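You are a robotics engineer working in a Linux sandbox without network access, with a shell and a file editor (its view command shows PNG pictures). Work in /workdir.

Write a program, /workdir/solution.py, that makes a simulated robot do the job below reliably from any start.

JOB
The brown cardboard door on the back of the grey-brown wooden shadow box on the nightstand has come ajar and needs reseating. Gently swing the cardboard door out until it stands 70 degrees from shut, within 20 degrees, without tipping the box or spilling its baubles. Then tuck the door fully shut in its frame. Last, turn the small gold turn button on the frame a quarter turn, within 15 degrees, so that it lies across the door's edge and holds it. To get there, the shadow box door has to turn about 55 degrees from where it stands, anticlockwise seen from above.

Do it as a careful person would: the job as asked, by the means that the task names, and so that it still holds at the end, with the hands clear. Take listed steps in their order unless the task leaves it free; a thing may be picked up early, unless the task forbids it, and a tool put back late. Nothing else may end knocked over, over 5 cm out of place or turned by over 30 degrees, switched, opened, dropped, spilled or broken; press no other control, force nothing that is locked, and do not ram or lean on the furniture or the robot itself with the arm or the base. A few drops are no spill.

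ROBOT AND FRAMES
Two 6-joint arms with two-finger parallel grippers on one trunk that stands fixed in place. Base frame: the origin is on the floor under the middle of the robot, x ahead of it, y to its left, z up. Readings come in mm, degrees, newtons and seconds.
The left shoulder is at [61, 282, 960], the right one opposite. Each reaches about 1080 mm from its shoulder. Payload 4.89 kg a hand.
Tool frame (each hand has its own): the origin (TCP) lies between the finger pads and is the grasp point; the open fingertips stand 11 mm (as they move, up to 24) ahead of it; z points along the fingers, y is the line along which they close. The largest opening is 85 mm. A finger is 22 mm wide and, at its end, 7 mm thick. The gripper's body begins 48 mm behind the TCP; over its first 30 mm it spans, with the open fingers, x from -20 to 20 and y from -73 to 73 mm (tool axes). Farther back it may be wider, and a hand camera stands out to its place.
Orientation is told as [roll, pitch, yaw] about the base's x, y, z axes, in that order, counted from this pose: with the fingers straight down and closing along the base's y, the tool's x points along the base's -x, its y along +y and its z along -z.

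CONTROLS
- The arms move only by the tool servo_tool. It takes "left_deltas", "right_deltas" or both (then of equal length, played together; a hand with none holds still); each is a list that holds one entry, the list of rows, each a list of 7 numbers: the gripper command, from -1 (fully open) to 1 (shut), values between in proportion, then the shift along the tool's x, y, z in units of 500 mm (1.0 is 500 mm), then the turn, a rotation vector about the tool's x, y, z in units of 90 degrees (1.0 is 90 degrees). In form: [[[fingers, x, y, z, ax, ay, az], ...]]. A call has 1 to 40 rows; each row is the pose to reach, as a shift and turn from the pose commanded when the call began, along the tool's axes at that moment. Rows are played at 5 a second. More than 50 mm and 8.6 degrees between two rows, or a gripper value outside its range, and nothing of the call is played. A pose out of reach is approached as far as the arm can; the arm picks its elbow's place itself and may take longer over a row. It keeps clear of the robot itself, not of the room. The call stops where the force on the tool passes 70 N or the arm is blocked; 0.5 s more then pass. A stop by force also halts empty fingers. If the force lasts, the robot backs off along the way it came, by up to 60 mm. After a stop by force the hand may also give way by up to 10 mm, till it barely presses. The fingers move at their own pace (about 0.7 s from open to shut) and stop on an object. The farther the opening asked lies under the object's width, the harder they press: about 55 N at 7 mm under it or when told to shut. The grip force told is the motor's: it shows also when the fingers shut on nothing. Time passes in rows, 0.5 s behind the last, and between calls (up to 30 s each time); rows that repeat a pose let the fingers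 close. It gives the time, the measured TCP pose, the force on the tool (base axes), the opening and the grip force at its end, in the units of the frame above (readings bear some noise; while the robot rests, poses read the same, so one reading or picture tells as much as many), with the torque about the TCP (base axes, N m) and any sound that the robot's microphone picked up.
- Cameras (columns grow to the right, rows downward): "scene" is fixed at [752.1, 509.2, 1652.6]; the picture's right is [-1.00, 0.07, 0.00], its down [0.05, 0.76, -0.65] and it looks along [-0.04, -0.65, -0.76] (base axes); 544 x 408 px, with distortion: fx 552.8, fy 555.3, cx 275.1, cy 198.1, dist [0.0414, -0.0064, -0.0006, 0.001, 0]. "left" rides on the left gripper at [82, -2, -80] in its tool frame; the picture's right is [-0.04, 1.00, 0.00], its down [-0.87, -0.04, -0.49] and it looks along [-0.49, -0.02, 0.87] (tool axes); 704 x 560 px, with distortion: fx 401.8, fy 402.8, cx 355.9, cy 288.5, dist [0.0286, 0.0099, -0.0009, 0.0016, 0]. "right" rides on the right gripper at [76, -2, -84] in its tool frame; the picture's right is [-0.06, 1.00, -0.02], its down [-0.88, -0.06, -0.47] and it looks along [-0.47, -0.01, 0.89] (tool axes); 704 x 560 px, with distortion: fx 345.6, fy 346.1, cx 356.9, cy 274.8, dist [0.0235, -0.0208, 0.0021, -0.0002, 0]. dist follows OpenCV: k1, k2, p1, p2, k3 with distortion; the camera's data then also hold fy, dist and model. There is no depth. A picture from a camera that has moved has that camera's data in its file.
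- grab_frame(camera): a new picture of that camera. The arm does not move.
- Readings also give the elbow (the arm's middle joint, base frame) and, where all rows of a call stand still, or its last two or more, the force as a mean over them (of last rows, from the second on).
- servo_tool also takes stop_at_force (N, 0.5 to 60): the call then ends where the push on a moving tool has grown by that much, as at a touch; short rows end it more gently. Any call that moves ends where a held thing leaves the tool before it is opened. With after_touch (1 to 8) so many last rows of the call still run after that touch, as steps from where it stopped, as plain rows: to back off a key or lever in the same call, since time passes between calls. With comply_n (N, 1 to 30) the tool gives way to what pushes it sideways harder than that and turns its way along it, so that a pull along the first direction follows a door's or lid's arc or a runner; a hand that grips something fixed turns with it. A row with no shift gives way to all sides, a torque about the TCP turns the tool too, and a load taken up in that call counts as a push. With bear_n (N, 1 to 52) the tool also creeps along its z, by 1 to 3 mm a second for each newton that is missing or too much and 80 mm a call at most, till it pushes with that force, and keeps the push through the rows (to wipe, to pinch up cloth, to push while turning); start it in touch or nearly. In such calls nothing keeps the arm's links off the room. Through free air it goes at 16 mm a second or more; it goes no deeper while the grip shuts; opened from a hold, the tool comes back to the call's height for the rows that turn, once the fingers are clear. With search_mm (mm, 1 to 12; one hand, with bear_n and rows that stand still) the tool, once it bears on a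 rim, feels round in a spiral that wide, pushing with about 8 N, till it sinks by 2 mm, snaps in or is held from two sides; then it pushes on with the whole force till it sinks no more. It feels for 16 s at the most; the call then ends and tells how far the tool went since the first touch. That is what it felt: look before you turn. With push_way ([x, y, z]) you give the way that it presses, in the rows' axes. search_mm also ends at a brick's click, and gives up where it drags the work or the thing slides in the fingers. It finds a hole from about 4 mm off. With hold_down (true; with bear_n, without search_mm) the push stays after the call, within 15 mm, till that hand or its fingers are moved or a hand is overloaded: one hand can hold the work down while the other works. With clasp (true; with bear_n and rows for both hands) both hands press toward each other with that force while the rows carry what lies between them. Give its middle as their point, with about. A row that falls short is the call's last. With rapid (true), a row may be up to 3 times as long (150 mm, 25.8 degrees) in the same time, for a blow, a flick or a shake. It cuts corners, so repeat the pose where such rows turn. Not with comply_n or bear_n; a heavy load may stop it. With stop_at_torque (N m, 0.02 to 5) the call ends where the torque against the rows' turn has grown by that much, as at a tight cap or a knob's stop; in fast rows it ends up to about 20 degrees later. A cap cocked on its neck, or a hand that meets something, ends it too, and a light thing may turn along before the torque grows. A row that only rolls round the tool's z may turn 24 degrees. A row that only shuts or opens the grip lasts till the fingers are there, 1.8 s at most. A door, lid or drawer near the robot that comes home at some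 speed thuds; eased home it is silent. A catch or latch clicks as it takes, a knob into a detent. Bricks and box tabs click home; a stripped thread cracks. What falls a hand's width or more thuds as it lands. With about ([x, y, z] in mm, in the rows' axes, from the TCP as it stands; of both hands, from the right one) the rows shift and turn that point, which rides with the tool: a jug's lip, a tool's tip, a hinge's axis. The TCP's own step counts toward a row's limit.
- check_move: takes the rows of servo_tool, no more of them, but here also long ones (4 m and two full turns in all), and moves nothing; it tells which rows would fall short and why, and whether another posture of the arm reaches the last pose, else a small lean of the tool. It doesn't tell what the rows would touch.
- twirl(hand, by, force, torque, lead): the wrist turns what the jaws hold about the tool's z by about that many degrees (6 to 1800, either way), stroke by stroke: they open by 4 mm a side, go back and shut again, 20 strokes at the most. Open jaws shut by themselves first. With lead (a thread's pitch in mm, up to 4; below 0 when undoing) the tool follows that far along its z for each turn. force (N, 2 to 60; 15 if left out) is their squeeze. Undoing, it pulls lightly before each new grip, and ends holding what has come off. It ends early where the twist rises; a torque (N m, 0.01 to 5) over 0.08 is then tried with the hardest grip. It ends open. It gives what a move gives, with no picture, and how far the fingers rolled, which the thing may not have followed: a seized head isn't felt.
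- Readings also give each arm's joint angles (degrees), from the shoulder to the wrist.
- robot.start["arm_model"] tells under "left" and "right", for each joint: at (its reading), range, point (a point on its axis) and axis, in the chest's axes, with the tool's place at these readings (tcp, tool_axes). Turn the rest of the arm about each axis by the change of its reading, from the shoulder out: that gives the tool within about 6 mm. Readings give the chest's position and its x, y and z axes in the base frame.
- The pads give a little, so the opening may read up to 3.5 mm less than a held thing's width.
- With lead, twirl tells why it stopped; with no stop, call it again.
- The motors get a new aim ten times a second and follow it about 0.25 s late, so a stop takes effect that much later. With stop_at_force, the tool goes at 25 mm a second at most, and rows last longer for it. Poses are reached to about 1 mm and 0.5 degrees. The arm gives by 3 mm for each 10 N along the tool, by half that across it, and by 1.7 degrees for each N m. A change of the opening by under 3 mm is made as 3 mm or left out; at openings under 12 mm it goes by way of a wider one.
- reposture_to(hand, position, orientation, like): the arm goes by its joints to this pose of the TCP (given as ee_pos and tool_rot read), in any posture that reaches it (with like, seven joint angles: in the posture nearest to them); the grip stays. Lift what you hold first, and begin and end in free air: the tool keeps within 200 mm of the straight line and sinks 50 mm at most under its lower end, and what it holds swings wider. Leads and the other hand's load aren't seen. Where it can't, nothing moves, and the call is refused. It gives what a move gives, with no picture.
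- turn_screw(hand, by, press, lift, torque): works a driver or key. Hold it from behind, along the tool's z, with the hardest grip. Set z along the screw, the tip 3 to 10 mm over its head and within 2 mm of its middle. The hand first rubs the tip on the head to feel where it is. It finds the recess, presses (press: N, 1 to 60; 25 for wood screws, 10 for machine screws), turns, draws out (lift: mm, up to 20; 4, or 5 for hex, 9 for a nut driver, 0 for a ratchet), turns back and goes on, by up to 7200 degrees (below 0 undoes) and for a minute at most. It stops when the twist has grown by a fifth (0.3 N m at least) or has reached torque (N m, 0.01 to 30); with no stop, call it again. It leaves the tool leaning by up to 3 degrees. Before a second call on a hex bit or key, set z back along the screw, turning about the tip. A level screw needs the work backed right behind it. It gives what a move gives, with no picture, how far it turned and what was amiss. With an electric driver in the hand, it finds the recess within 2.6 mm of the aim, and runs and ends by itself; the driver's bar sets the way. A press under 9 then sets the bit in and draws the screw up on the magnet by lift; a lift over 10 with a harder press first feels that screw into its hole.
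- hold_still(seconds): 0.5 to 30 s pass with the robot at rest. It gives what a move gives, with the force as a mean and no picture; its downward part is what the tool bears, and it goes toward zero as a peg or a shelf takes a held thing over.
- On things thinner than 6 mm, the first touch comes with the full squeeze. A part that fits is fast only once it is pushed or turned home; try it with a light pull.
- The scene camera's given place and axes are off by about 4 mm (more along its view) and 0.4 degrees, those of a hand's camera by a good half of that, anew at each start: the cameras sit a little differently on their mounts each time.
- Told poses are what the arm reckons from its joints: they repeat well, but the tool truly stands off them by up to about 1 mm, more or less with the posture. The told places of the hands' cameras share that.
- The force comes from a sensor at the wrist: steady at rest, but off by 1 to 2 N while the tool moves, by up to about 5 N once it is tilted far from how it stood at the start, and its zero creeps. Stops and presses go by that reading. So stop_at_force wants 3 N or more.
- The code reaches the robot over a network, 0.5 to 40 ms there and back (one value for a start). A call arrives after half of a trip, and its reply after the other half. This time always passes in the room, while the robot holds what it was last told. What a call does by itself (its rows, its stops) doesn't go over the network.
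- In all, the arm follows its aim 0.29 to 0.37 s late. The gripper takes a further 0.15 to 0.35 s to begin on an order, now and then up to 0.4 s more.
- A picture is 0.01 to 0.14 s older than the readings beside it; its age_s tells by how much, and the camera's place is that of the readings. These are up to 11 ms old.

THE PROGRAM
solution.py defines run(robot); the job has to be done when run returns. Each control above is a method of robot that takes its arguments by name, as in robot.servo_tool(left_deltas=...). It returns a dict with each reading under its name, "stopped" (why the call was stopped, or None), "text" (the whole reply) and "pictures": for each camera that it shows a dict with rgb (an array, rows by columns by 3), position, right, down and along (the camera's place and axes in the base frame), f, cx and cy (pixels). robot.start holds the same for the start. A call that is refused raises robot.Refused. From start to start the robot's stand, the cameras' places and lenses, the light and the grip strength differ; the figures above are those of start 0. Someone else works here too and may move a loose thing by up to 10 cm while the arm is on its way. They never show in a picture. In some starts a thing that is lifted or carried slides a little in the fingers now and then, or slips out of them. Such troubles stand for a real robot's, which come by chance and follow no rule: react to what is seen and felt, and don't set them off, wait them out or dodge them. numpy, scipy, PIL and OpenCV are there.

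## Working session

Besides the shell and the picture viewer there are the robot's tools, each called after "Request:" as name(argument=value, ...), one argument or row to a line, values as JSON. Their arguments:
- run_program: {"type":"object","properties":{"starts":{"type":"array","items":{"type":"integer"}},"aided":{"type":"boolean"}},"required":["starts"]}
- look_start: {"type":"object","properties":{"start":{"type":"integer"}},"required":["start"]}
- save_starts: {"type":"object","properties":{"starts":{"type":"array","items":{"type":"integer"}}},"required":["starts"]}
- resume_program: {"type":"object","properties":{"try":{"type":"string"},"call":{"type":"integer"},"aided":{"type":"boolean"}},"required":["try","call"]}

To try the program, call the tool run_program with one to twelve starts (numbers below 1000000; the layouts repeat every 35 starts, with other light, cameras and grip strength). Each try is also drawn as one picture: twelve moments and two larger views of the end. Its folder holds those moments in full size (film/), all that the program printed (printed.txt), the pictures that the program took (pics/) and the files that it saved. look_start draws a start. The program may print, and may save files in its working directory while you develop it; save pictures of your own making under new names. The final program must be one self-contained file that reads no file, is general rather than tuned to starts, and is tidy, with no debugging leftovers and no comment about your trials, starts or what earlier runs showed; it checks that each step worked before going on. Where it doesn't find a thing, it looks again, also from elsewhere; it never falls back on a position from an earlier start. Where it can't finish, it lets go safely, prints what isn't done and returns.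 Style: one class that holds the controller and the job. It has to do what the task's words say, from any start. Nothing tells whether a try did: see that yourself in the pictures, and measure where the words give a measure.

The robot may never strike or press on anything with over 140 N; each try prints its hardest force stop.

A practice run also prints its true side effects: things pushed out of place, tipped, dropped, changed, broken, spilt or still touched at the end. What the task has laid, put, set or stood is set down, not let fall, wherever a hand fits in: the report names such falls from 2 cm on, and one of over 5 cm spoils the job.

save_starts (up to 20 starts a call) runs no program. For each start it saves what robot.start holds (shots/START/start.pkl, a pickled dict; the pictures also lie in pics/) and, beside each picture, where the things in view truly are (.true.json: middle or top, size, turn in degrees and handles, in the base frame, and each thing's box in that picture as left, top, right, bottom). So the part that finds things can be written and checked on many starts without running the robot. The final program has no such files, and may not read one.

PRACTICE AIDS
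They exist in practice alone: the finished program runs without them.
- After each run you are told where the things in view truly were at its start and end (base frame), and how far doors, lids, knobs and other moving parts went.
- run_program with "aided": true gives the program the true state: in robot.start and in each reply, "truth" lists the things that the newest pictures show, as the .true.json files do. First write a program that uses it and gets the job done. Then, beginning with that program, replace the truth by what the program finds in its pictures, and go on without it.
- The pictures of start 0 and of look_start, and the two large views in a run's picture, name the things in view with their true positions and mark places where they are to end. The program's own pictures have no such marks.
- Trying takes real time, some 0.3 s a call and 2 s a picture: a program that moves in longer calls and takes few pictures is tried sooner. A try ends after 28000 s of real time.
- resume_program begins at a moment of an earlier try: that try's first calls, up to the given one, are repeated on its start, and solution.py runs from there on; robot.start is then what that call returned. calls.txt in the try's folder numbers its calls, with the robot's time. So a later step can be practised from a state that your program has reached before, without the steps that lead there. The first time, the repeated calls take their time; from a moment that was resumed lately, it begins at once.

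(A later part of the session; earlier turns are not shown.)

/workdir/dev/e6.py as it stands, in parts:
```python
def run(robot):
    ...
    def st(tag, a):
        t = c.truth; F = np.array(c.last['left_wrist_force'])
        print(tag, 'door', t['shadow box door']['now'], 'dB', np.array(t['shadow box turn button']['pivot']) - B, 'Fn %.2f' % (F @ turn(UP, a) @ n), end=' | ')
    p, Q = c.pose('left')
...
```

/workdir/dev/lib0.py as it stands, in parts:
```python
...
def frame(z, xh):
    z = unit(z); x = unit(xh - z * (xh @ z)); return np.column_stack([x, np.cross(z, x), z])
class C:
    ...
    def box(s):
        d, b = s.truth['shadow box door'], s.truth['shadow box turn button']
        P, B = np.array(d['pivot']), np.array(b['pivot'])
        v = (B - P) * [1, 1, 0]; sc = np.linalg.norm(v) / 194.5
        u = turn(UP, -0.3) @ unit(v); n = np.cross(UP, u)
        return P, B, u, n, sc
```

```bash
cd /workdir && cat > dev/p1_head.py <<'E'
"""Reseat the shadow box's door: swing it out, tuck it shut and turn the button across its edge.

The box is light and stands loose, so the work is guided by sight: a wire model of box, door and
button is fitted to the edges in the pictures, together with the errors of the cameras' mounts.
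Lengths are in mm, angles in degrees, poses are 4 x 4 matrices in the base frame.
"""
import itertools

import cv2
import numpy as np
from scipy.spatial.transform import Rotation

HANDS = ("left", "right")
CAMERAS = HANDS + ("scene",)
UP = np.array([0.0, 0.0, 1.0])

# The estimate: middle of the hinge line, heading and size of the box, angles of door and button.
X, Y, Z, HEADING, SCALE, DOOR, BUTTON = range(7)
FRAME = HEADING  # A part of the box goes by the index of the angle that turns it.

# The box at scale 1: x from the hinge to the button's side, y out through the door, z up.
# Blocks are (low corner, high corner); the button's are given upright, from its screw.
OUTSIDE = np.array([[-16.0, -67.0, -158.0], [202.0, 1.0, 158.0]])
BAR = 14.0
LEAF = np.array([[0.0, -3.0, -142.0], [186.0, 0.0, 142.0]])
KNOB = np.array([[162.0, 0.0, -7.0], [176.0, 16.0, 7.0]])
SCREW = np.array([194.7, 1.0, 46.5])
PLATE = np.array([[-5.0, 0.3, -5.0], [5.0, 2.5, 25.0]])
FIN = np.array([[-1.3, 2.5, 7.0], [1.3, 11.5, 22.5]])
BOW = np.array([[43.0, -73.0, 158.0], [143.0, 7.0, 188.0]])

OPEN_ANGLE = 70.0
FULL_WIDTH = 85.0
CAGE_WIDTH = 22.0
FIN_WIDTH = 15.0
TIP = 24.0  # How far the fingertips of a nearly shut hand stand ahead of the TCP.
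# Balls (x, y, z, radius) that cover the hand in its tool frame; the first two are the fingers.
HAND_BALLS = np.array([[0, 0, 10, 18], [0, 0, -20, 30], [0, 28, -65, 32], [0, -28, -65, 32], [80, 0, -85, 32],
                       [0, 0, -110, 42], [-50, 0, -125, 32], [0, 0, -155, 42], [0, 0, -200, 42],
                       [0, 0, -250, 52]], float)


def unit(v):
    return v / np.linalg.norm(v, axis=-1, keepdims=True)


def direction(azimuth, elevation=0.0):
    a, e = np.radians([azimuth, elevation])
    return np.array([np.cos(a) * np.cos(e), np.sin(a) * np.cos(e), np.sin(e)])


def azimuth_of(v):
    return np.degrees(np.arctan2(v[1], v[0]))


def make_pose(rotation, position):
    pose = np.eye(4)
    pose[:3, :3], pose[:3, 3] = rotation, position
    return pose


def shifted(pose, shift):
    return make_pose(pose[:3, :3], pose[:3, 3] + shift)


def backed(pose, distance):
    """The pose drawn back along the fingers."""
    return shifted(pose, -distance * pose[:3, 2])


def pointing(azimuth, dip):
    """Tool axes with the fingers toward that azimuth, dipped below level, and the camera beneath them."""
    z, y = direction(azimuth, -dip), direction(azimuth + 90)
    return np.column_stack([np.cross(y, z), y, z])


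def difference(a, b):
    """Shift and rotation vector (degrees) from pose a to pose b, in a's axes."""
    step = np.linalg.solve(a, b)
    return step[:3, 3], Rotation.from_matrix(step[:3, :3]).as_rotvec(degrees=True)


def subdivide(poses, stride=35.0, swing=7.0):
    """The way from the first pose through the others, in steps of at most that length and angle."""
    steps = []
    for a, b in zip(poses, poses[1:]):
        shift, turn = difference(a, b)
        count = int(max(np.linalg.norm(shift) / stride, np.linalg.norm(turn) / swing)) + 1
        for part in np.arange(1, count + 1) / count:
            steps.append(a @ make_pose(Rotation.from_rotvec(turn * part, degrees=True).as_matrix(), shift * part))
    return np.array(steps)


def changed(state, index, value):
    state = state.copy()
    state[index] = value
    return state


def place(state, points, parts):
    """Base-frame places of model points; states may be stacked along leading axes."""
    s = np.moveaxis(state[..., None], -2, 0)
    x, y, z = np.atleast_2d(points).astype(state.dtype).T
    on_button, on_door = (np.equal(parts, part).astype(state.dtype) for part in (BUTTON, DOOR))
    if on_button.any():
        a = np.radians(s[BUTTON] - 90) * on_button
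        x, z = x * np.cos(a) + z * np.sin(a), z * np.cos(a) - x * np.sin(a)
        x, y, z = x + SCREW[0] * on_button, y + SCREW[1] * on_button, z + SCREW[2] * on_button
    a = np.radians(s[HEADING] + s[DOOR] * on_door)
    cos, sin = np.cos(a) * s[SCALE], np.sin(a) * s[SCALE]
    return np.stack([s[X] + x * cos - y * sin, s[Y] + x * sin + y * cos, s[Z] + z * s[SCALE]], -1)


def part_axes(state, part):
    origin, *ends = place(state, np.vstack([np.zeros(3), np.eye(3)]), part)
    return origin, unit(ends - origin).T


def into_part(state, points, part):
    """Base-frame points in the model coordinates of a part."""
    origin, axes = part_axes(state, part)
    return (points - origin) @ axes / state[SCALE]


def block_distance(points, block):
    outside = np.maximum(block[0] - points, points - block[1])
    return np.linalg.norm(np.maximum(outside, 0), axis=-1) + np.minimum(outside.max(-1), 0)


def ball_gap(a, b):
    """Least distance between two sets of balls."""
    a, b = a[..., :, None, :], b[..., None, :, :]
    return (np.linalg.norm(a[..., :3] - b[..., :3], axis=-1) - a[..., 3] - b[..., 3]).min()


def measure_arm(start, hand):
    """Link lengths of an arm, from the robot's own model."""
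    model = start["arm_model"][hand]
    point, axis, tcp = np.array(model["point"]), np.array(model["axis"]), np.array(model["tcp"])
    upper, fore = (np.linalg.norm(np.cross(point[b] - point[a], axis[1])) for a, b in ((1, 3), (3, 4)))
    return dict(base=start["chest position"] + point[0] @ np.array(start["chest axes"]), upper=upper, fore=fore,
                offset=(point[5] - point[0]) @ axis[1], link=abs((point[6] - point[4]) @ axis[5]),
                tool=abs((tcp - point[5]) @ axis[6]), range=np.array(model["range"]))


def posture(arm, poses):
    """For tool poses in the elbow-up posture: balls that cover hand and arm, and the room left to the joints."""
    tcp, tool_x, tool_z = poses[:, :3, 3], poses[:, :3, 0], poses[:, :3, 2]
    wrist = tcp - arm["tool"] * tool_z - arm["base"]
    radius = np.hypot(wrist[:, 0], wrist[:, 1])
    pan = np.arctan2(wrist[:, 1], wrist[:, 0]) - np.arcsin(np.clip(arm["offset"] / radius, -1, 1))
    ahead = np.column_stack([np.cos(pan), np.sin(pan), 0 * pan])
    side = np.cross(UP, ahead)
    link = unit(np.cross(tool_z, side))
    inset = arm["offset"] * side
    end = wrist - arm["link"] * link - inset
    span, upper, fore = np.linalg.norm(end, axis=1), arm["upper"], arm["fore"]
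    bend = np.arccos(np.clip((span ** 2 - upper ** 2 - fore ** 2) / (2 * upper * fore), -1, 1))
    lean = np.arctan2((end * ahead).sum(1), end[:, 2]) - np.arctan2(fore * np.sin(bend), upper + fore * np.cos(bend))
    elbow = upper * (np.sin(lean)[:, None] * ahead + np.cos(lean)[:, None] * UP)
    pitch = lean + bend + np.arctan2(link[:, 2], (link * ahead).sum(1))
    yaw = np.arccos((tool_z * side).sum(1))
    roll = np.arccos(np.clip(-(tool_x * link).sum(1), -1, 1))
    angles = np.degrees(np.column_stack([lean, bend, pitch, yaw, roll]))
    low, high = arm["range"][[1, 3, 4, 5, 6]].T
    low[3] = 180 - high[3]
    room = min(3 * (angles - low).min(), 3 * (high - angles).min(), (upper + fore - span).min(),
               radius.min() - abs(arm["offset"]) - 40)

    centres = [tcp + poses[:, :3, :3] @ ball[:3] for ball in HAND_BALLS]
    radii = list(HAND_BALLS[:, 3])
    for a, b, count, thickness in ((end + inset, end, 3, 55), (end, elbow, 7, 48), (elbow + inset, inset, 7, 62)):
        centres += [arm["base"] + a + (b - a) * part for part in np.linspace(0, 1, count)]
        radii += [thickness] * count
    centres = np.stack(centres, 1)
    return np.dstack([centres, np.broadcast_to(radii, centres.shape[:2])]), room

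E
cat > dev/p3_job.py <<'E'

class DoorJob:
    """The controller and the job. A step that cannot be done raises RuntimeError."""

    def __init__(self, robot):
        self.robot = robot
        self.readings = robot.start
        self.arms = {hand: measure_arm(robot.start, hand) for hand in HANDS}
        self.aim = {hand: self.pose(hand) for hand in HANDS}
        self.width = {hand: FULL_WIDTH for hand in HANDS}
        self.safe_height = max(pose[2, 3] for pose in self.aim.values()) + 100
        self.way_out = None
        self.state = None
        self.init_sight()

    # Moving

    def pose(self, hand):
        turn = Rotation.from_euler("xyz", self.readings[f"{hand}_tool_rot"], degrees=True).as_matrix()
        return make_pose(turn @ np.diag([-1.0, 1.0, -1.0]), self.readings[f"{hand}_ee_pos"])

    def balls(self, hand):
        return posture(self.arms[hand], self.pose(hand)[None])[0][0]

    def servo(self, hand, poses, stride=35.0, swing=7.0, **stops):
        """Lead a hand through the poses and let it settle. Returns why it did not get there, or None."""
        steps = subdivide([self.aim[hand], *poses, poses[-1], poses[-1]], stride, swing)
        fingers = 1 - 2 * self.width[hand] / FULL_WIDTH
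        for batch in np.array_split(steps, (len(steps) + 39) // 40):
            moves = [difference(self.aim[hand], step) for step in batch]
            rows = [[fingers, *(shift / 500).tolist(), *(turn / 90).tolist()] for shift, turn in moves]
            self.readings = self.robot.servo_tool(**{f"{hand}_deltas": [rows]}, **stops)
            miss, twist = map(np.linalg.norm, difference(batch[-1], self.pose(hand)))
            trouble = self.readings["stopped"] or ("it fell short" if miss > 12 or twist > 5 else None)
            # Short moves add up exactly; after a long one the reading tells the aim better.
            far = np.linalg.norm(moves[-1][0]) > 80
            self.aim[hand] = self.pose(hand) if trouble or far else batch[-1]
            if trouble:
                return trouble
        return None

    def move(self, hand, poses, stride=35.0, swing=7.0, **stops):
        trouble = self.servo(hand, poses, stride, swing, **stops)
        if trouble:
            raise RuntimeError(f"the {hand} hand was stopped: {trouble}")

    def set_fingers(self, hand, width):
        if width != self.width[hand]:
            self.width[hand] = width
            self.servo(hand, [self.aim[hand]] * 4)

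    def margin(self, hand, poses, touching=False):
        """Least room on a way: to the joints' limits, the robot itself, the box and what may stand around it."""
        balls, room = posture(self.arms[hand], subdivide([poses[0], *poses]))
        other = self.balls(HANDS[hand == "left"])
        room = min(room, ball_gap(balls, other) - 20, ball_gap(balls[:, :8], balls[:, -13:]) + 10)
        if self.state is None:
            return room
        (_, back, foot), (side, _, _) = OUTSIDE
        top, far = BOW[1, 2], 2000.0
        blocks = [(FRAME, OUTSIDE), (FRAME, BOW), (DOOR, LEAF), (DOOR, KNOB),
                  (FRAME, np.array([[-far, -far, -far], [far, far, foot]])),
                  (FRAME, np.array([[-far, -far, -far], [far, back, top]])),
                  (FRAME, np.array([[side + 170, -far, -far], [side + 400, 120, top]]))]
        if touching:
            balls = balls[:, 2:]
        for part, block in blocks:
            distance = block_distance(into_part(self.state, balls[..., :3], part), block) * self.state[SCALE]
            room = min(room, (distance - balls[..., 3]).min() + 10)
        return room

    def choose(self, options, what, touching=False):
        """Of options (hand, poses, ...), the first that leaves ample room, else the roomiest that is possible."""
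        best, most = None, 10.0
        for option in options:
            room = self.margin(option[0], option[1], touching)
            if room > 35:
                return option
            if room > most:
                best, most = option, room + 2
        if best is None:
            raise RuntimeError(f"there is no room for {what}")
        return best

    def travel(self, hand, goal):
        """Go through free air to a pose: straight, or drawn back, or over the top."""
        start = self.aim[hand]
        ways = []
        for lift, back in itertools.product((0.0, 0.5, 1.0), (0, 60, 130)):
            vias = [backed(start, back), backed(goal, back)]
            vias = [shifted(via, UP * lift * max(self.safe_height - via[2, 3], 0)) for via in vias]
            ways += [[start, vias[1], goal], [start, vias[0], goal], [start, *vias, goal]]
        self.move(hand, self.choose([(hand, way) for way in ways], f"the {hand} hand's way")[1][1:])

    def view_pose(self, eye, target):
        """Tool pose that puts the camera at the eye, with the target in the part of the picture free of fingers."""
        sight = unit(target - eye)
        axes = pointing(azimuth_of(sight), 17 - np.degrees(np.arcsin(sight[2])))
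        return make_pose(axes, eye - axes @ HAND_BALLS[4, :3])

    def stand_by(self, hand, target, rise=0.0):
        """Raise a hand to its own side, out of the other's way, with its camera on the target."""
        base = self.arms[hand]["base"]
        options = []
        for outward, reach in itertools.product((35, 45, 25), (400, 460, 340)):
            eye = base + reach * direction(azimuth_of(target - base) + outward * np.sign(base[1]))
            eye[2] = self.safe_height + 50 + rise
            options.append((hand, [self.view_pose(eye, target)]))
        goal = self.choose(options, "a look from above")[1][0]
        if self.state is None:
            self.move(hand, [shifted(self.aim[hand], UP * (goal[2, 3] - self.aim[hand][2, 3]))])
        self.travel(hand, goal)
        self.set_fingers(hand, FULL_WIDTH)

    def middle(self):
        return place(self.state, OUTSIDE.mean(0), FRAME)[0]

    def tip_pose(self, state, part, point, axes):
        """Tool pose with the fingertips at a model point, the tool's axes given in the part's."""
        return backed(make_pose(part_axes(state, part)[1] @ axes, place(state, point, part)[0]), TIP)

    def cage_pose(self, angle, dip):
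        """The fingers astride the door's top edge, near its free corner."""
        corner = [LEAF[1, 0] - 14, LEAF[:, 1].mean(), LEAF[1, 2] - 13]
        return self.tip_pose(changed(self.state, DOOR, angle), DOOR, corner, pointing(180, dip))

    def push_pose(self, angle, dip):
        """The shut fingers' upper edge on the door, below the knob, where a push does not tip the box."""
        spot = place(changed(self.state, DOOR, angle), [LEAF[1, 0] - 30, LEAF[1, 1], -55], DOOR)[0]
        axes = pointing(self.state[HEADING] - 90, dip)
        return backed(make_pose(axes, spot + 11 * axes[:, 0]), TIP)

    def pinch_pose(self, angle, stand_off=0.0):
        """The fingers on either side of the button's fin, their tips just clear of its plate."""
        point = [0, PLATE[1, 1] + 2.8, FIN[:, 2].mean()]
        return backed(self.tip_pose(changed(self.state, BUTTON, angle), BUTTON, point, pointing(-90, 0)), stand_off)

    def approach(self, hand, goal):
        """Go to the pose that goal() gives and look from there, until the box is where it was taken to be."""
        for _ in range(4):
            planned = goal()
            self.travel(hand, planned)
            self.look()
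            shift, turn = map(np.linalg.norm, difference(planned, goal()))
            if shift < 10 and turn < 5:
                return
        raise RuntimeError("the box does not stay in place")

    def inspect(self, hand):
        """Look at the door's side of the box from left and right, which also calibrates that hand's camera."""
        for azimuths in ((35, 25, 10), (-35, -25, -10)):
            target = place(self.state, LEAF.mean(0), FRAME)[0]
            options = [(hand, [self.view_pose(target + distance * direction(self.state[HEADING] + 90 + a, e), target)])
                       for a, e, distance in itertools.product(azimuths, (25, 40, 55), (390, 340))]
            self.travel(hand, self.choose(options, "a close look")[1][0])
            self.set_fingers(hand, FULL_WIDTH)
            self.look([hand])

    # The job

    def swing_door(self, goal):
        """Lead the door to an angle, loosely between the fingers, so that no force is put on the box."""
        for _ in range(4):
            if abs(self.state[DOOR] - goal) < 7:
                return
            arc = np.linspace(self.state[DOOR], goal, 8)
            order = HANDS if self.busy != "right" else HANDS[::-1]
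            options = [(hand, [backed(self.cage_pose(arc[0], dip), 60), *(self.cage_pose(a, dip) for a in arc),
                               backed(self.cage_pose(goal, dip), 60)], dip)
                       for hand in order for dip in (60, 70, 50, 80, 40, 90)]
            hand, _, dip = self.choose(options, "swinging the door", touching=True)
            self.engage(hand)
            self.approach(hand, lambda: backed(self.cage_pose(self.state[DOOR], dip), 60))
            self.set_fingers(hand, CAGE_WIDTH)
            begin = self.state[DOOR]
            play = np.degrees((CAGE_WIDTH - np.ptp(LEAF[:, 1])) / 2 / (LEAF[1, 0] * self.state[SCALE]))
            arc = np.linspace(begin, goal + play * np.sign(goal - begin), 30)
            self.way_out = hand, CAGE_WIDTH
            self.move(hand, [backed(self.cage_pose(begin, dip), 40), self.cage_pose(begin, dip)], 8, stop_at_force=6)
            self.move(hand, [self.cage_pose(a, dip) for a in (*arc, arc[-1], goal)])
            self.move(hand, [backed(self.cage_pose(goal, dip), 60)], 12)
            self.way_out = None
            self.set_fingers(hand, FULL_WIDTH)
            self.expect(DOOR, goal)
            self.look()
        raise RuntimeError(f"the door stands at {self.state[DOOR]:.0f} degrees instead of {goal:.0f}")

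    def engage(self, hand):
        """Make a hand the working one; the other stands by."""
        if self.busy not in (None, hand):
            self.stand_by(self.busy, self.middle())
        self.busy = hand

    def front_hand(self):
        """Engage the hand that best reaches the door's face and the button."""
        if self.busy:
            self.stand_by(self.busy, self.middle())
        poses = [backed(self.push_pose(self.state[DOOR], 35), 50), self.pinch_pose(90, 120)]
        shut, self.state = self.state, changed(self.state, DOOR, 0)
        poses += [self.pinch_pose(a, d) for a, d in ((90, 0), (0, 0), (0, 70))]
        try:
            self.busy = self.choose([(hand, poses) for hand in HANDS], "working on the door's face", touching=True)[0]
        finally:
            self.state = shut
        return self.busy

    def push_shut(self, hand):
        """Ease the door home with the fingertips, going just far enough beyond flush to seat it."""
        for beyond in (2.0, 3.0, 4.0):
            self.approach(hand, lambda: backed(self.push_pose(self.state[DOOR], 35), 50))
            self.set_fingers(hand, 0.0)
            begin = max(self.state[DOOR], 0) + 4
            home = -np.degrees(beyond / ((LEAF[1, 0] - 30) * self.state[SCALE]))
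            self.way_out = hand, 0.0
            self.move(hand, [self.push_pose(a, 35) for a in np.linspace(begin, 3, 4)], 6)
            self.move(hand, [self.push_pose(a, 35) for a in (home, home, home, 1)], 1.0)
            self.move(hand, [backed(self.push_pose(1, 35), 60)], 15)
            self.way_out = None
            self.expect(DOOR, 0.0)
            self.inspect(hand)
            if self.state[DOOR] < 0.7:
                return
        raise RuntimeError(f"the door stays {self.state[DOOR]:.1f} degrees open")

    def turn_button(self, hand):
        """Pinch the button's fin and roll the hand about the screw: a push would slide the box instead."""
        for _ in range(3):
            self.approach(hand, lambda: self.pinch_pose(0, 60))
            self.approach(hand, lambda: self.pinch_pose(self.state[BUTTON], 40))
            self.set_fingers(hand, FIN_WIDTH)
            begin = self.state[BUTTON]
            self.way_out = hand, FIN_WIDTH
            self.move(hand, [self.pinch_pose(begin, 15), self.pinch_pose(begin)], 4, stop_at_force=6)
            self.set_fingers(hand, 0.0)
            self.servo(hand, [self.pinch_pose(a) for a in np.linspace(begin, 1.5, 36)], stop_at_torque=0.5)
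            self.set_fingers(hand, FIN_WIDTH)
            self.move(hand, [backed(self.aim[hand], 60)], 8)
            self.way_out = None
            self.set_fingers(hand, FULL_WIDTH)
            self.expect(BUTTON, 0.0)
            self.look()
            if abs(self.state[BUTTON]) < 8:
                return
        raise RuntimeError("the button does not turn")

    def work(self):
        self.busy = None
        self.locate()
        self.swing_door(OPEN_ANGLE)
        self.readings = self.robot.hold_still(seconds=1.5)
        self.swing_door(21.0)
        hand = self.front_hand()
        self.inspect(hand)
        self.push_shut(hand)
        self.turn_button(hand)
        self.stand_by(hand, self.middle())
        self.look()

E
cat > dev/aided.py <<'E'
import pickle
np.set_printoptions(precision=1, suppress=True, linewidth=200)
class Aided(DoorJob):
    def init_sight(self):
        self.log = []; self.truth = {}; self.moves = []; self.epoch = 0
        self.note(self.robot.start)
        for c in CAMERAS: self.keep(c, self.robot.start['pictures'][c], 'start')
    def note(self, r):
        for t in r.get('truth', []): self.truth[t['name']] = t
    def keep(self, c, pic, tag):
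        self.log.append(dict(cam=c, pic=pic, tag=tag, epoch=self.epoch, truth=dict(self.truth), readings={k: v for k, v in self.readings.items() if k.startswith(('left', 'right', 'chest', 'arm_', 'time'))}))
    def true_state(self):
        d, b = self.truth['shadow box door'], self.truth['shadow box turn button']
        v = np.array(b['pivot']) - d['pivot']
        return np.array([*d['pivot'], azimuth_of(v) - 0.3, np.hypot(*v[:2]) / 194.7, d['now'], b['now']])
    def locate(self):
        t = place(self.true_state(), OUTSIDE.mean(0), FRAME)[0] + np.random.default_rng().uniform(-50, 50, 3)
        for h in HANDS: self.stand_by(h, t)
        self.look(CAMERAS)
    def look(self, cams=HANDS):
        self.nlook = getattr(self, 'nlook', 0) + 1
        for c in cams:
            r = self.robot.grab_frame(camera=c); self.note(r); self.keep(c, r['pictures'][c], self.nlook)
        self.state = self.true_state()
    def expect(self, i, v): self.epoch += 1
    def servo(self, hand, poses, *a, **k):
        a0 = self.aim[hand]
        t = super().servo(hand, poses, *a, **k); self.note(self.readings)
        r = self.readings
        self.moves.append(dict(hand=hand, poses=[a0, *poses], got=self.pose(hand), F=r[hand + '_wrist_force'], T=r[hand + '_ft_torque'], w=r[hand + '_width'], q=r[hand + '_joint angles'], elbow=r[hand + '_elbow'], t=r['time_s'], state=self.true_state(), stop=t, text=r['text']))
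        if t: print('STOP', t)
        return t
def run(robot):
    j = Aided(robot)
    try: j.work()
    except RuntimeError as e: print('FAIL', e)
    pickle.dump(dict(log=j.log, moves=j.moves, truth=j.truth), open('data.pkl', 'wb'))
    print(j.busy, j.true_state() - j.moves[0]['state'])
E
cat > dev/simk.py <<'E'
import sys,json,pickle
exec(open('/workdir/dev/p1_head.py').read()+open('/workdir/dev/p3_job.py').read())
np.set_printoptions(precision=0, suppress=True, linewidth=200)
def true_state(T):
    d, b = T['shadow box door'], T['shadow box turn button']
    v = np.array(b['pivot']) - d['pivot']
    return np.array([*d['pivot'], azimuth_of(v) - 0.3, np.hypot(*v[:2]) / 194.7, d['now'], b['now']])
class Fake:
    def __init__(s,i):
        s.start=pickle.load(open(f'/workdir/shots/{i}/start.pkl','rb'))
        s.T={t['name']:t for t in json.load(open(f'/workdir/shots/{i}/pics/000_scene.true.json'))['things']}
    def hold_still(s,seconds): return s.start
class K(DoorJob):
    shift=np.zeros(7)
    def init_sight(s): s.notes=[]; s.len=0
    def pose(s,h): return s.aim[h] if hasattr(s,'aim') else super().pose(h)
    def servo(s,h,poses,stride=35,swing=7,**k): s.len+=len(subdivide([s.aim[h],*poses],stride,swing)); s.aim[h]=poses[-1]
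    def locate(s):
        st=true_state(s.robot.T)
        for h in HANDS: s.stand_by(h,place(st,OUTSIDE.mean(0),FRAME)[0])
        s.state=st+s.shift
    def look(s,c=None): pass
    def expect(s,i,v): s.state=changed(s.state,i,v)
    def choose(s,o,what,touching=False):
        r=super().choose(o,what,touching)
        k=[x is r for x in o].index(True); m=s.margin(r[0],r[1],touching)
        if 'way' not in what or k or m<25: s.notes.append('%s:%s%d(%.0f)'%(what.split()[-1][:4],r[0][0],r[2] if len(r)>2 else k,m))
        return r
if __name__=='__main__':
  rng=np.random.default_rng(0)
  for i in range(35):
    for rep in range(int(sys.argv[1])):
        j=K(Fake(i))
        if rep: j.shift=np.r_[100*direction(rng.uniform(0,360)),rng.uniform(-10,10),0,0,0]
        try: j.work(); e=''
        except RuntimeError as x: e='FAIL '+str(x)
        if rep==0 and len(sys.argv)==2 or e: print(i,j.shift[:4] if rep else '',j.len,' '.join(j.notes),e)
E
time python3 dev/simk.py 1
```

```text
0  395 abov:l0(123) abov:r0(127) door:l60(35) door:l60(48) abov:l0(123) face:l0(58) look:l0(110) look:l0(113) look:l0(110) look:l0(113) abov:l0(123) 
1  383 abov:l0(129) abov:r0(122) door:l80(34) door:l60(44) abov:l0(129) face:l0(44) look:l0(100) look:l0(99) look:l0(100) look:l0(99) abov:l0(129) 
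2  402 abov:l0(117) abov:r0(114) door:l60(35) door:l60(41) abov:l0(117) face:r1(56) look:r0(110) look:r0(112) look:r0(110) look:r0(112) abov:r0(114) 
3  380 abov:l0(164) abov:r0(105) door:l60(36) door:l60(45) abov:l0(56) face:r1(42) look:r0(99) look:r6(62) look:r0(99) look:r6(62) abov:r0(105) 
4  385 abov:l0(123) abov:r0(125) door:l70(37) door:l60(47) abov:l0(123) face:l0(36) look:l0(111) look:l0(113) look:l0(111) look:l0(113) abov:l0(123) 
5  386 abov:l0(126) abov:r0(129) door:l60(36) door:l60(44) abov:l0(126) face:l0(23) look:l0(105) look:l0(111) look:l0(105) look:l0(111) abov:l0(126) 
6  33 abov:l0(153) abov:r0(125) door:l70(36) FAIL there is no room for the left hand's way
7  396 abov:l0(115) abov:r0(128) door:l50(20) way:l0(20) door:l60(37) abov:l0(115) face:l0(58) look:l0(121) look:l0(117) look:l0(121) look:l0(117) abov:l0(115) 
8  383 abov:l0(134) abov:r0(141) door:l60(36) door:l60(47) abov:l0(134) face:l0(19) look:l0(97) look:l0(83) look:l0(97) look:l0(83) abov:l0(134) 
9  391 abov:l0(129) abov:r0(142) door:l60(35) door:l60(48) abov:l0(129) face:l0(58) look:l0(121) look:l0(108) look:l0(121) look:l0(108) abov:l0(129) 
10  392 abov:l0(135) abov:r0(136) door:l70(37) door:l60(48) abov:l0(135) face:l0(39) look:l0(55) look:l0(106) look:l0(55) look:l0(106) abov:l0(135) 
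11  32 abov:l0(110) abov:r0(123) FAIL there is no room for swinging the door
12  30 abov:l0(110) abov:r0(117) FAIL there is no room for swinging the door
13  407 abov:l0(110) abov:r0(110) door:l60(35) door:l60(47) abov:l0(110) face:l0(35) look:l12(37) look:l0(113) look:l12(37) look:l0(113) way:l9(37) way:l11(36) abov:l0(110) way:l10(36) 
14  390 abov:l0(128) abov:r0(137) door:l70(37) door:l60(48) abov:l0(128) face:l0(55) look:l0(101) look:l0(115) look:l0(101) look:l0(115) abov:l0(128) 
15  383 abov:l0(120) abov:r0(112) door:l60(36) door:l60(47) abov:l0(120) face:r1(46) look:r0(123) look:r0(110) look:r0(123) look:r0(110) abov:r0(112) 
16  385 abov:l0(161) abov:r0(110) door:l70(37) door:l60(48) abov:l0(63) face:r1(58) look:r0(99) look:r1(47) way:r3(36) look:r0(99) look:r1(47) abov:r0(110) 
17  380 abov:l0(162) abov:r0(138) door:l70(37) door:l60(48) abov:l0(160) face:r1(57) look:r0(106) look:r1(66) way:r3(36) look:r0(106) look:r1(66) abov:r0(138) 
18  383 abov:l0(130) abov:r0(132) door:l60(36) door:l60(47) abov:l0(130) face:r1(33) look:r0(97) look:r0(111) look:r0(97) look:r0(111) abov:r0(132) 
19  388 abov:l0(119) abov:r0(131) door:r70(37) door:r60(48) abov:r0(131) face:r1(58) look:r0(102) look:r0(116) look:r0(102) look:r0(116) abov:r0(131) 
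20  379 abov:l0(162) abov:r0(131) door:l70(37) way:l0(13) door:l60(48) abov:l6(40) face:r1(42) look:r0(99) look:r0(118) look:r0(99) look:r0(118) abov:r0(131) 
21  388 abov:l0(127) abov:r0(136) door:l60(36) door:l60(44) abov:l0(127) face:l0(39) look:l0(102) look:l0(111) look:l0(102) look:l0(111) abov:l0(127) 
22  167 abov:l0(155) abov:r0(154) door:l60(36) door:l60(47) abov:l0(142) FAIL there is no room for working on the door's face
23  387 abov:l0(161) abov:r0(140) door:l70(37) door:l60(48) abov:l0(161) face:r1(20) look:r0(88) look:r2(75) way:r3(36) look:r0(88) look:r2(75) way:r0(22) way:r0(22) abov:r0(140) way:r0(23) 
24  385 abov:l0(125) abov:r0(120) door:l70(37) door:l60(48) abov:l0(125) face:l0(48) look:l0(125) look:l0(97) look:l0(125) look:l0(97) abov:l0(125) 
25  387 abov:l0(126) abov:r0(125) door:l60(36) door:l60(47) abov:l0(126) face:l0(37) look:l0(116) look:l0(110) look:l0(116) look:l0(110) abov:l0(126) 
26  378 abov:l0(122) abov:r0(125) door:l60(36) door:l60(47) abov:l0(122) face:r1(28) look:r0(68) look:r0(98) look:r0(68) look:r0(98) abov:r0(125) 
27  162 abov:l0(146) abov:r0(153) door:l60(36) door:l60(47) abov:l0(146) FAIL there is no room for working on the door's face
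28  386 abov:l0(129) abov:r0(127) door:l70(37) door:l60(48) abov:l0(129) face:r1(58) look:r0(137) look:r0(109) look:r0(137) look:r0(109) abov:r0(127) 
29  389 abov:l0(137) abov:r0(139) door:l60(36) door:l60(47) abov:l0(137) face:l0(10) look:l0(101) look:l0(91) look:l0(101) look:l0(91) abov:l0(137) 
30  392 abov:l0(129) abov:r0(138) door:l70(37) door:l60(47) abov:l0(129) face:l0(52) look:l0(116) look:l0(113) look:l0(116) look:l0(113) abov:l0(129) 
31  384 abov:l0(120) abov:r0(127) door:l60(36) door:l60(47) abov:l0(120) face:l0(17) look:l0(112) look:l0(110) look:l0(112) look:l0(110) abov:l0(120) 
32  382 abov:l0(126) abov:r0(127) door:l60(36) door:l60(47) abov:l0(126) face:r1(32) look:r0(82) look:r0(98) look:r0(82) look:r0(98) abov:r0(127) 
33  386 abov:l0(120) abov:r0(129) door:l60(36) door:l60(47) abov:l0(120) face:l0(40) look:l0(117) look:l0(111) look:l0(117) look:l0(111) abov:l0(120) 
34  383 abov:l0(132) abov:r0(138) door:l60(35) door:l60(44) abov:l0(132) face:r1(37) look:r0(95) look:r0(109) look:r0(95) look:r0(109) abov:r0(138) 
real	0m5.206s
user	0m5.213s
sys	0m0.084s
```

```bash
cd /workdir && ls dev runs && cat > dev/why.py <<'E'
import sys
src=open('/workdir/dev/simk.py').read().replace("if __name__=='__main__':","if 0:")
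src=src.replace("exec(open('/workdir/dev/p1_head.py').read()+","DBG={}\nexec(open('/workdir/dev/p1_head.py').read().replace('    centres = [tcp','    DBG.update(angles=angles,span=span,radius=radius)\\n    centres = [tcp')+")
exec(src)
def show(j,hand,poses,tag):
    balls,room=posture(j.arms[hand],np.array(poses)); d=dict(DBG)
    other=j.balls(HANDS[hand=='left'])
    print('  ',tag,hand,'room %.0f other %.0f self %.0f total %.0f'%(room,ball_gap(balls,other)-20,ball_gap(balls[:,:8],balls[:,-13:])+10,j.margin(hand,poses,True)),'min',d['angles'].min(0),'max',d['angles'].max(0),'span',d['span'].min().round(),d['span'].max().round(),'rad',d['radius'].min().round())
for i in map(int,sys.argv[1:]):
    j=K(Fake(i)); j.locate(); print(i,j.state)
    for h in HANDS:
        for dip in (40,50,60,70,80,90):
            show(j,h,[backed(j.cage_pose(15,dip),60)]+[j.cage_pose(a,dip) for a in (15,40,70)],'cage%d'%dip)
    j.state[DOOR]=0
    for h in HANDS:
        show(j,h,[backed(j.push_pose(21,35),50),j.push_pose(0,35)],'push')
        for d in (0,60,120): show(j,h,[j.pinch_pose(90,d),j.pinch_pose(0,d)],'pinch%d'%d)
E
python3 dev/why.py 6 11 22 27
```

```text
dev:
aided.py
e1.py
e2.py
e3.py
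e4.py
e5.py
e6.py
geo.py
lib0.py
mont.py
p1_head.py
p3_job.py
simk.py

runs:
003_start0
004_start0
005_start0
006_start0
007_start36
007_start38
007_start41
008_start40
008_start45
008_start56
008_start69
6 [687.  73. 913. 147.   1.  15.  90.]
   cage40 left room 83 other 54 self 108 total -11 min [-18.  86. 116.  40.   1.] max [ 25. 136. 178.  91.  83.] span 304.0 596.0 rad 308.0
   cage50 left room 108 other 42 self 120 total 28 min [-17.  84. 113.  50.   1.] max [ 23. 128. 160.  91.  80.] span 358.0 607.0 rad 344.0
   cage60 left room 130 other 46 self 130 total 35 min [-14.  82. 110.  61.   1.] max [ 22. 121. 144.  90.  78.] span 406.0 618.0 rad 388.0
   cage70 left room 155 other 65 self 138 total 36 min [ -9.  79. 106.  71.   1.] max [ 21. 112. 128.  90.  75.] span 456.0 629.0 rad 437.0
   cage80 left room 177 other 94 self 146 total 33 min [ -2.  77. 101.  81.   1.] max [ 21. 104. 114.  90.  71.] span 505.0 640.0 rad 489.0
   cage90 left room 166 other 114 self 151 total 22 min [ 5. 74. 92. 90.  0.] max [ 22.  95. 101.  90.  68.] span 553.0 651.0 rad 544.0
   cage40 right room 95 other 83 self 114 total 14 min [  3.  82. 122.  78.  10.] max [ 28. 125. 177. 138.  71.] span 376.0 619.0 rad 418.0
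   cage50 right room 126 other 118 self 122 total 28 min [  2.  77. 114.  81.  11.] max [ 27. 118. 160. 128.  69.] span 419.0 640.0 rad 451.0
   cage60 right room 155 other 140 self 130 total 35 min [  3.  72. 107.  83.  11.] max [ 26. 111. 143. 118.  67.] span 466.0 662.0 rad 489.0
   cage70 right room 132 other 143 self 137 total 37 min [  6.  66. 100.  86.  11.] max [ 27. 102. 128. 108.  65.] span 516.0 685.0 rad 531.0
   cage80 right room 109 other 154 self 143 total 33 min [11. 60. 92. 88. 11.] max [ 28.  92. 113.  99.  61.] span 567.0 708.0 rad 575.0
   cage90 right room 86 other 163 self 147 total 22 min [16. 53. 83. 90. 10.] max [30. 82. 98. 90. 58.] span 617.0 731.0 rad 621.0
   push left room 75 other 181 self 84 total 13 min [ 32. 100. 114.  35.  96.] max [ 32. 110. 137.  37. 112.] span 467.0 525.0 rad 580.0
   pinch0 left room -15 other 192 self 28 total -15 min [33. 92. 38.  9. 90.] max [ 36.  95.  38.   9. 180.] span 555.0 566.0 rad 559.0
   pinch60 left room -15 other 171 self 23 total -15 min [36. 87. 36. 15. 90.] max [ 39.  89.  36.  15. 180.] span 581.0 592.0 rad 585.0
   pinch120 left room -15 other 115 self 20 total -15 min [40. 81. 33. 20. 90.] max [ 42.  83.  33.  21. 180.] span 612.0 622.0 rad 616.0
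   push right room 109 other 299 self 147 total 42 min [ 32. 111. 206.  65.  14.] max [ 43. 128. 211.  70.  19.] span 363.0 464.0 rad 446.0
   pinch0 right room 72 other 216 self 121 total 58 min [ 49. 108. 248.  66.   0.] max [ 51. 109. 249.  68.  90.] span 476.0 481.0 rad 487.0
   pinch60 right room 49 other 222 self 119 total 49 min [ 46. 118. 255.  63.   0.] max [ 48. 119. 257.  65.  90.] span 415.0 420.0 rad 427.0
   pinch120 right room 25 other 238 self 119 total 25 min [ 44. 128. 263.  58.   0.] max [ 47. 129. 265.  60.  90.] span 353.0 359.0 rad 368.0
11 [ 862. -215.  904.   49.    1.   15.   90.]
   cage40 left room -161 other 368 self 179 total -161 min [ 35.   0.  49. 124.  34.] max [ 73.  80. 154. 139. 119.] span 626.0 978.0 rad 688.0
   cage50 left room -159 other 359 self 177 total -159 min [ 35.   0.  55. 117.  37.] max [ 71.  73. 138. 129. 112.] span 658.0 976.0 rad 715.0
   cage60 left room -159 other 352 self 168 total -159 min [ 37.   0.  59. 110.  39.] max [ 70.  63. 123. 119. 107.] span 697.0 976.0 rad 747.0
   cage70 left room -160 other 346 self 161 total -160 min [ 42.   0.  62. 103.  39.] max [ 70.  51. 108. 110. 103.] span 739.0 977.0 rad 783.0
   cage80 left room -162 other 341 self 147 total -162 min [49.  0. 64. 96. 38.] max [ 69.  33.  91. 100.  99.] span 783.0 979.0 rad 822.0
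   cage90 left room -163 other 342 self 113 total -163 min [65.  0. 65. 90. 37.] max [69.  0. 69. 90. 96.] span 827.0 980.0 rad 863.0
   cage40 right room -312 other 182 self 55 total -312 min [ 49.   0.  29. 119.  95.] max [ 73.  45.  90. 140. 152.] span 756.0 1129.0 rad 822.0
   cage50 right room -279 other 204 self 69 total -279 min [ 47.   0.  37. 115.  91.] max [ 71.  43.  90. 130. 146.] span 759.0 1096.0 rad 816.0
   cage60 right room -242 other 237 self 82 total -242 min [ 46.   0.  45. 110.  88.] max [ 70.  42.  89. 120. 141.] span 763.0 1059.0 rad 810.0
   cage70 right room -203 other 278 self 95 total -203 min [ 46.   0.  52. 104.  85.] max [ 69.  41.  88. 110. 137.] span 766.0 1020.0 rad 806.0
   cage80 right room -162 other 316 self 108 total -162 min [45.  0. 58. 97. 82.] max [ 68.  39.  86. 100. 134.] span 770.0 979.0 rad 803.0
   cage90 right room -119 other 347 self 121 total -119 min [46.  0. 64. 90. 78.] max [ 68.  38.  83.  90. 131.] span 773.0 936.0 rad 804.0
   push left room 62 other 391 self 162 total 42 min [ 57.  45. 170. 110.  15.] max [ 72.  74. 182. 112.  16.] span 653.0 755.0 rad 727.0
   pinch0 left room 32 other 412 self 152 total 32 min [ 81.  32. 204. 117.   0.] max [ 82.  34. 206. 118.  90.] span 782.0 785.0 rad 786.0
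   pinch60 left room 89 other 415 self 146 total 66 min [ 71.  54. 216. 120.   0.] max [ 72.  55. 217. 121.  90.] span 725.0 728.0 rad 729.0
   pinch120 left room 139 other 421 self 142 total 66 min [ 65.  70. 224. 122.   0.] max [ 66.  70. 226. 123.  90.] span 668.0 671.0 rad 672.0
   push right room 34 other 315 self 109 total 34 min [ 65.  33. 139. 138.  51.] max [ 76.  49. 140. 141.  59.] span 745.0 783.0 rad 846.0
   pinch0 right room -83 other 334 self 46 total -83 min [ 96.   0. 186. 159.   0.] max [ 97.   0. 187. 159.  90.] span 887.0 900.0 rad 891.0
   pinch60 right room -72 other 307 self 40 total -72 min [ 96.   0. 186. 162.   0.] max [ 97.   0. 187. 163.  90.] span 876.0 889.0 rad 880.0
   pinch120 right room -65 other 280 self 35 total -65 min [ 96.   0. 186. 166.   0.] max [ 97.   0. 187. 166.  90.] span 869.0 882.0 rad 872.0
22 [653. -82. 829. 118.   1.  15.  90.]
   cage40 left room 83 other 131 self 110 total -5 min [  3. 103. 160.  47.  11.] max [ 29. 136. 193. 116.  51.] span 305.0 510.0 rad 373.0
   cage50 left room 107 other 164 self 124 total 14 min [  0. 100. 149.  56.  12.] max [ 26. 128. 175. 109.  53.] span 357.0 525.0 rad 412.0
   cage60 left room 135 other 145 self 136 total 36 min [  1.  96. 138.  65.  12.] max [ 24. 119. 158. 104.  53.] span 415.0 546.0 rad 457.0
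   cage70 left room 160 other 123 self 144 total 38 min [  5.  92. 128.  74.  12.] max [ 24. 111. 141.  98.  52.] span 465.0 569.0 rad 508.0
   cage80 left room 186 other 111 self 151 total 34 min [ 10.  87. 118.  82.  12.] max [ 25. 102. 126.  94.  50.] span 515.0 595.0 rad 562.0
   cage90 left room 195 other 109 self 151 total 23 min [ 17.  81. 104.  90.  11.] max [ 27.  93. 112.  90.  47.] span 564.0 622.0 rad 618.0
   cage40 right room 76 other 86 self 91 total -5 min [ 10.  78.  99. 106.  14.] max [ 34. 139. 196. 140. 105.] span 290.0 637.0 rad 369.0
   cage50 right room 90 other 73 self 104 total 14 min [  4.  78. 103. 102.  15.] max [ 31. 134. 177. 130.  98.] span 320.0 634.0 rad 394.0
   cage60 right room 107 other 81 self 118 total 36 min [  2.  79. 104.  99.  15.] max [ 29. 128. 159. 120.  93.] span 358.0 633.0 rad 424.0
   cage70 right room 128 other 107 self 133 total 38 min [  3.  79. 104.  95.  15.] max [ 27. 121. 143. 110.  88.] span 401.0 633.0 rad 459.0
   cage80 right room 150 other 146 self 146 total 34 min [  5.  78. 103.  92.  14.] max [ 26. 114. 129. 100.  83.] span 446.0 633.0 rad 497.0
   cage90 right room 174 other 173 self 154 total 23 min [  9.  78. 101.  90.  13.] max [ 25. 106. 115.  90.  78.] span 492.0 635.0 rad 537.0
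   push left room 79 other 133 self 89 total 2 min [ 43. 108. 165.  36.  59.] max [ 49. 109. 182.  39.  73.] span 477.0 482.0 rad 581.0
   pinch0 left room 15 other 196 self -24 total -35 min [ 63.  91. 247.  15.   0.] max [ 66.  95. 248.  15.  90.] span 553.0 571.0 rad 542.0
   pinch60 left room -3 other 141 self -31 total -35 min [ 64.  91. 247.   9.   0.] max [ 66.  94. 248.   9.  90.] span 556.0 573.0 rad 544.0
   pinch120 left room -22 other 90 self -32 total -32 min [ 64.  89. 246.   3.   0.] max [ 66.  93. 247.   3.  90.] span 564.0 582.0 rad 553.0
   push right room 93 other 319 self 108 total 43 min [ 45. 117. 224.  92.   2.] max [ 52. 133. 233.  93.   2.] span 328.0 427.0 rad 395.0
   pinch0 right room 33 other 283 self 73 total 33 min [ 60. 110. 260.  97.   0.] max [ 62. 110. 262.  98.  90.] span 468.0 469.0 rad 450.0
   pinch60 right room 9 other 263 self 62 total 9 min [ 59. 119. 268.  98.   0.] max [ 61. 119. 270. 100.  90.] span 417.0 417.0 rad 395.0
   pinch120 right room -17 other 247 self 44 total -17 min [ 59. 127. 276.  99.   0.] max [ 62. 127. 279. 102.  90.] span 368.0 368.0 rad 343.0
27 [ 591. -118.  828.   82.    1.   15.   90.]
   cage40 left room 91 other 253 self 127 total -4 min [  9. 118. 135.  79.   9.] max [ 16. 134. 195. 139.  79.] span 323.0 423.0 rad 407.0
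   cage50 left room 108 other 259 self 140 total 14 min [  8. 113. 130.  81.  10.] max [ 15. 128. 176. 129.  75.] span 360.0 455.0 rad 437.0
   cage60 left room 129 other 251 self 149 total 36 min [  8. 106. 124.  84.  11.] max [ 15. 121. 159. 119.  71.] span 404.0 491.0 rad 473.0
   cage70 left room 152 other 233 self 155 total 38 min [  9.  99. 118.  86.  11.] max [ 16. 113. 142. 108.  67.] span 451.0 530.0 rad 513.0
   cage80 left room 178 other 217 self 157 total 34 min [ 12.  92. 111.  88.  10.] max [ 18. 105. 127.  99.  63.] span 499.0 570.0 rad 555.0
   cage90 left room 204 other 196 self 150 total 23 min [ 17.  84. 103.  90.  10.] max [ 21.  96. 113.  90.  58.] span 547.0 609.0 rad 600.0
   cage40 right room 8 other -36 self 46 total -36 min [ 16.  16.  43. 126.  73.] max [ 63. 118. 147. 139. 142.] span 424.0 809.0 rad 516.0
   cage50 right room 37 other -39 self 68 total -39 min [ 13.  35.  60. 121.  71.] max [ 52. 116. 141. 128. 135.] span 434.0 780.0 rad 515.0
   cage60 right room 66 other 5 self 87 total 5 min [ 10.  47.  72. 114.  68.] max [ 44. 114. 134. 119. 129.] span 448.0 751.0 rad 516.0
   cage70 right room 97 other 59 self 106 total 38 min [  9.  56.  83. 107.  65.] max [ 37. 111. 128. 110. 123.] span 462.0 720.0 rad 521.0
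   cage80 right room 128 other 109 self 124 total 34 min [ 9. 65. 92. 99. 61.] max [ 32. 108. 122. 100. 118.] span 479.0 689.0 rad 529.0
   cage90 right room 160 other 125 self 142 total 23 min [  9.  73. 100.  90.  57.] max [ 28. 105. 115.  90. 113.] span 496.0 657.0 rad 542.0
   push left room 107 other 264 self 88 total 43 min [ 45. 117. 221.  65.  15.] max [ 51. 128. 224.  70.  19.] span 357.0 427.0 rad 430.0
   pinch0 left room 27 other 313 self 52 total 27 min [ 60. 112. 264.  66.   0.] max [ 62. 114. 264.  67.  90.] span 444.0 459.0 rad 430.0
   pinch60 left room 8 other 288 self 35 total 8 min [ 59. 119. 270.  62.   0.] max [ 61. 121. 270.  64.  90.] span 402.0 418.0 rad 386.0
   pinch120 left room -11 other 257 self 12 total -11 min [ 60. 124. 276.  57.   0.] max [ 62. 127. 277.  59.  90.] span 366.0 383.0 rad 348.0
   push right room 110 other 164 self 86 total 43 min [ 46. 104. 198. 129.  34.] max [ 53. 114. 200. 133.  41.] span 443.0 501.0 rad 533.0
   pinch0 right room 73 other 180 self -1 total -1 min [ 66.  85. 242. 145.   0.] max [ 67.  87. 244. 146.  90.] span 594.0 602.0 rad 579.0
   pinch60 right room 58 other 132 self -12 total -12 min [ 65.  89. 244. 150.   0.] max [ 66.  91. 247. 151.  90.] span 575.0 584.0 rad 560.0
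   pinch120 right room 41 other 91 self -22 total -22 min [ 64.  91. 246. 156.   0.] max [ 65.  93. 249. 156.  90.] span 562.0 571.0 rad 546.0
```

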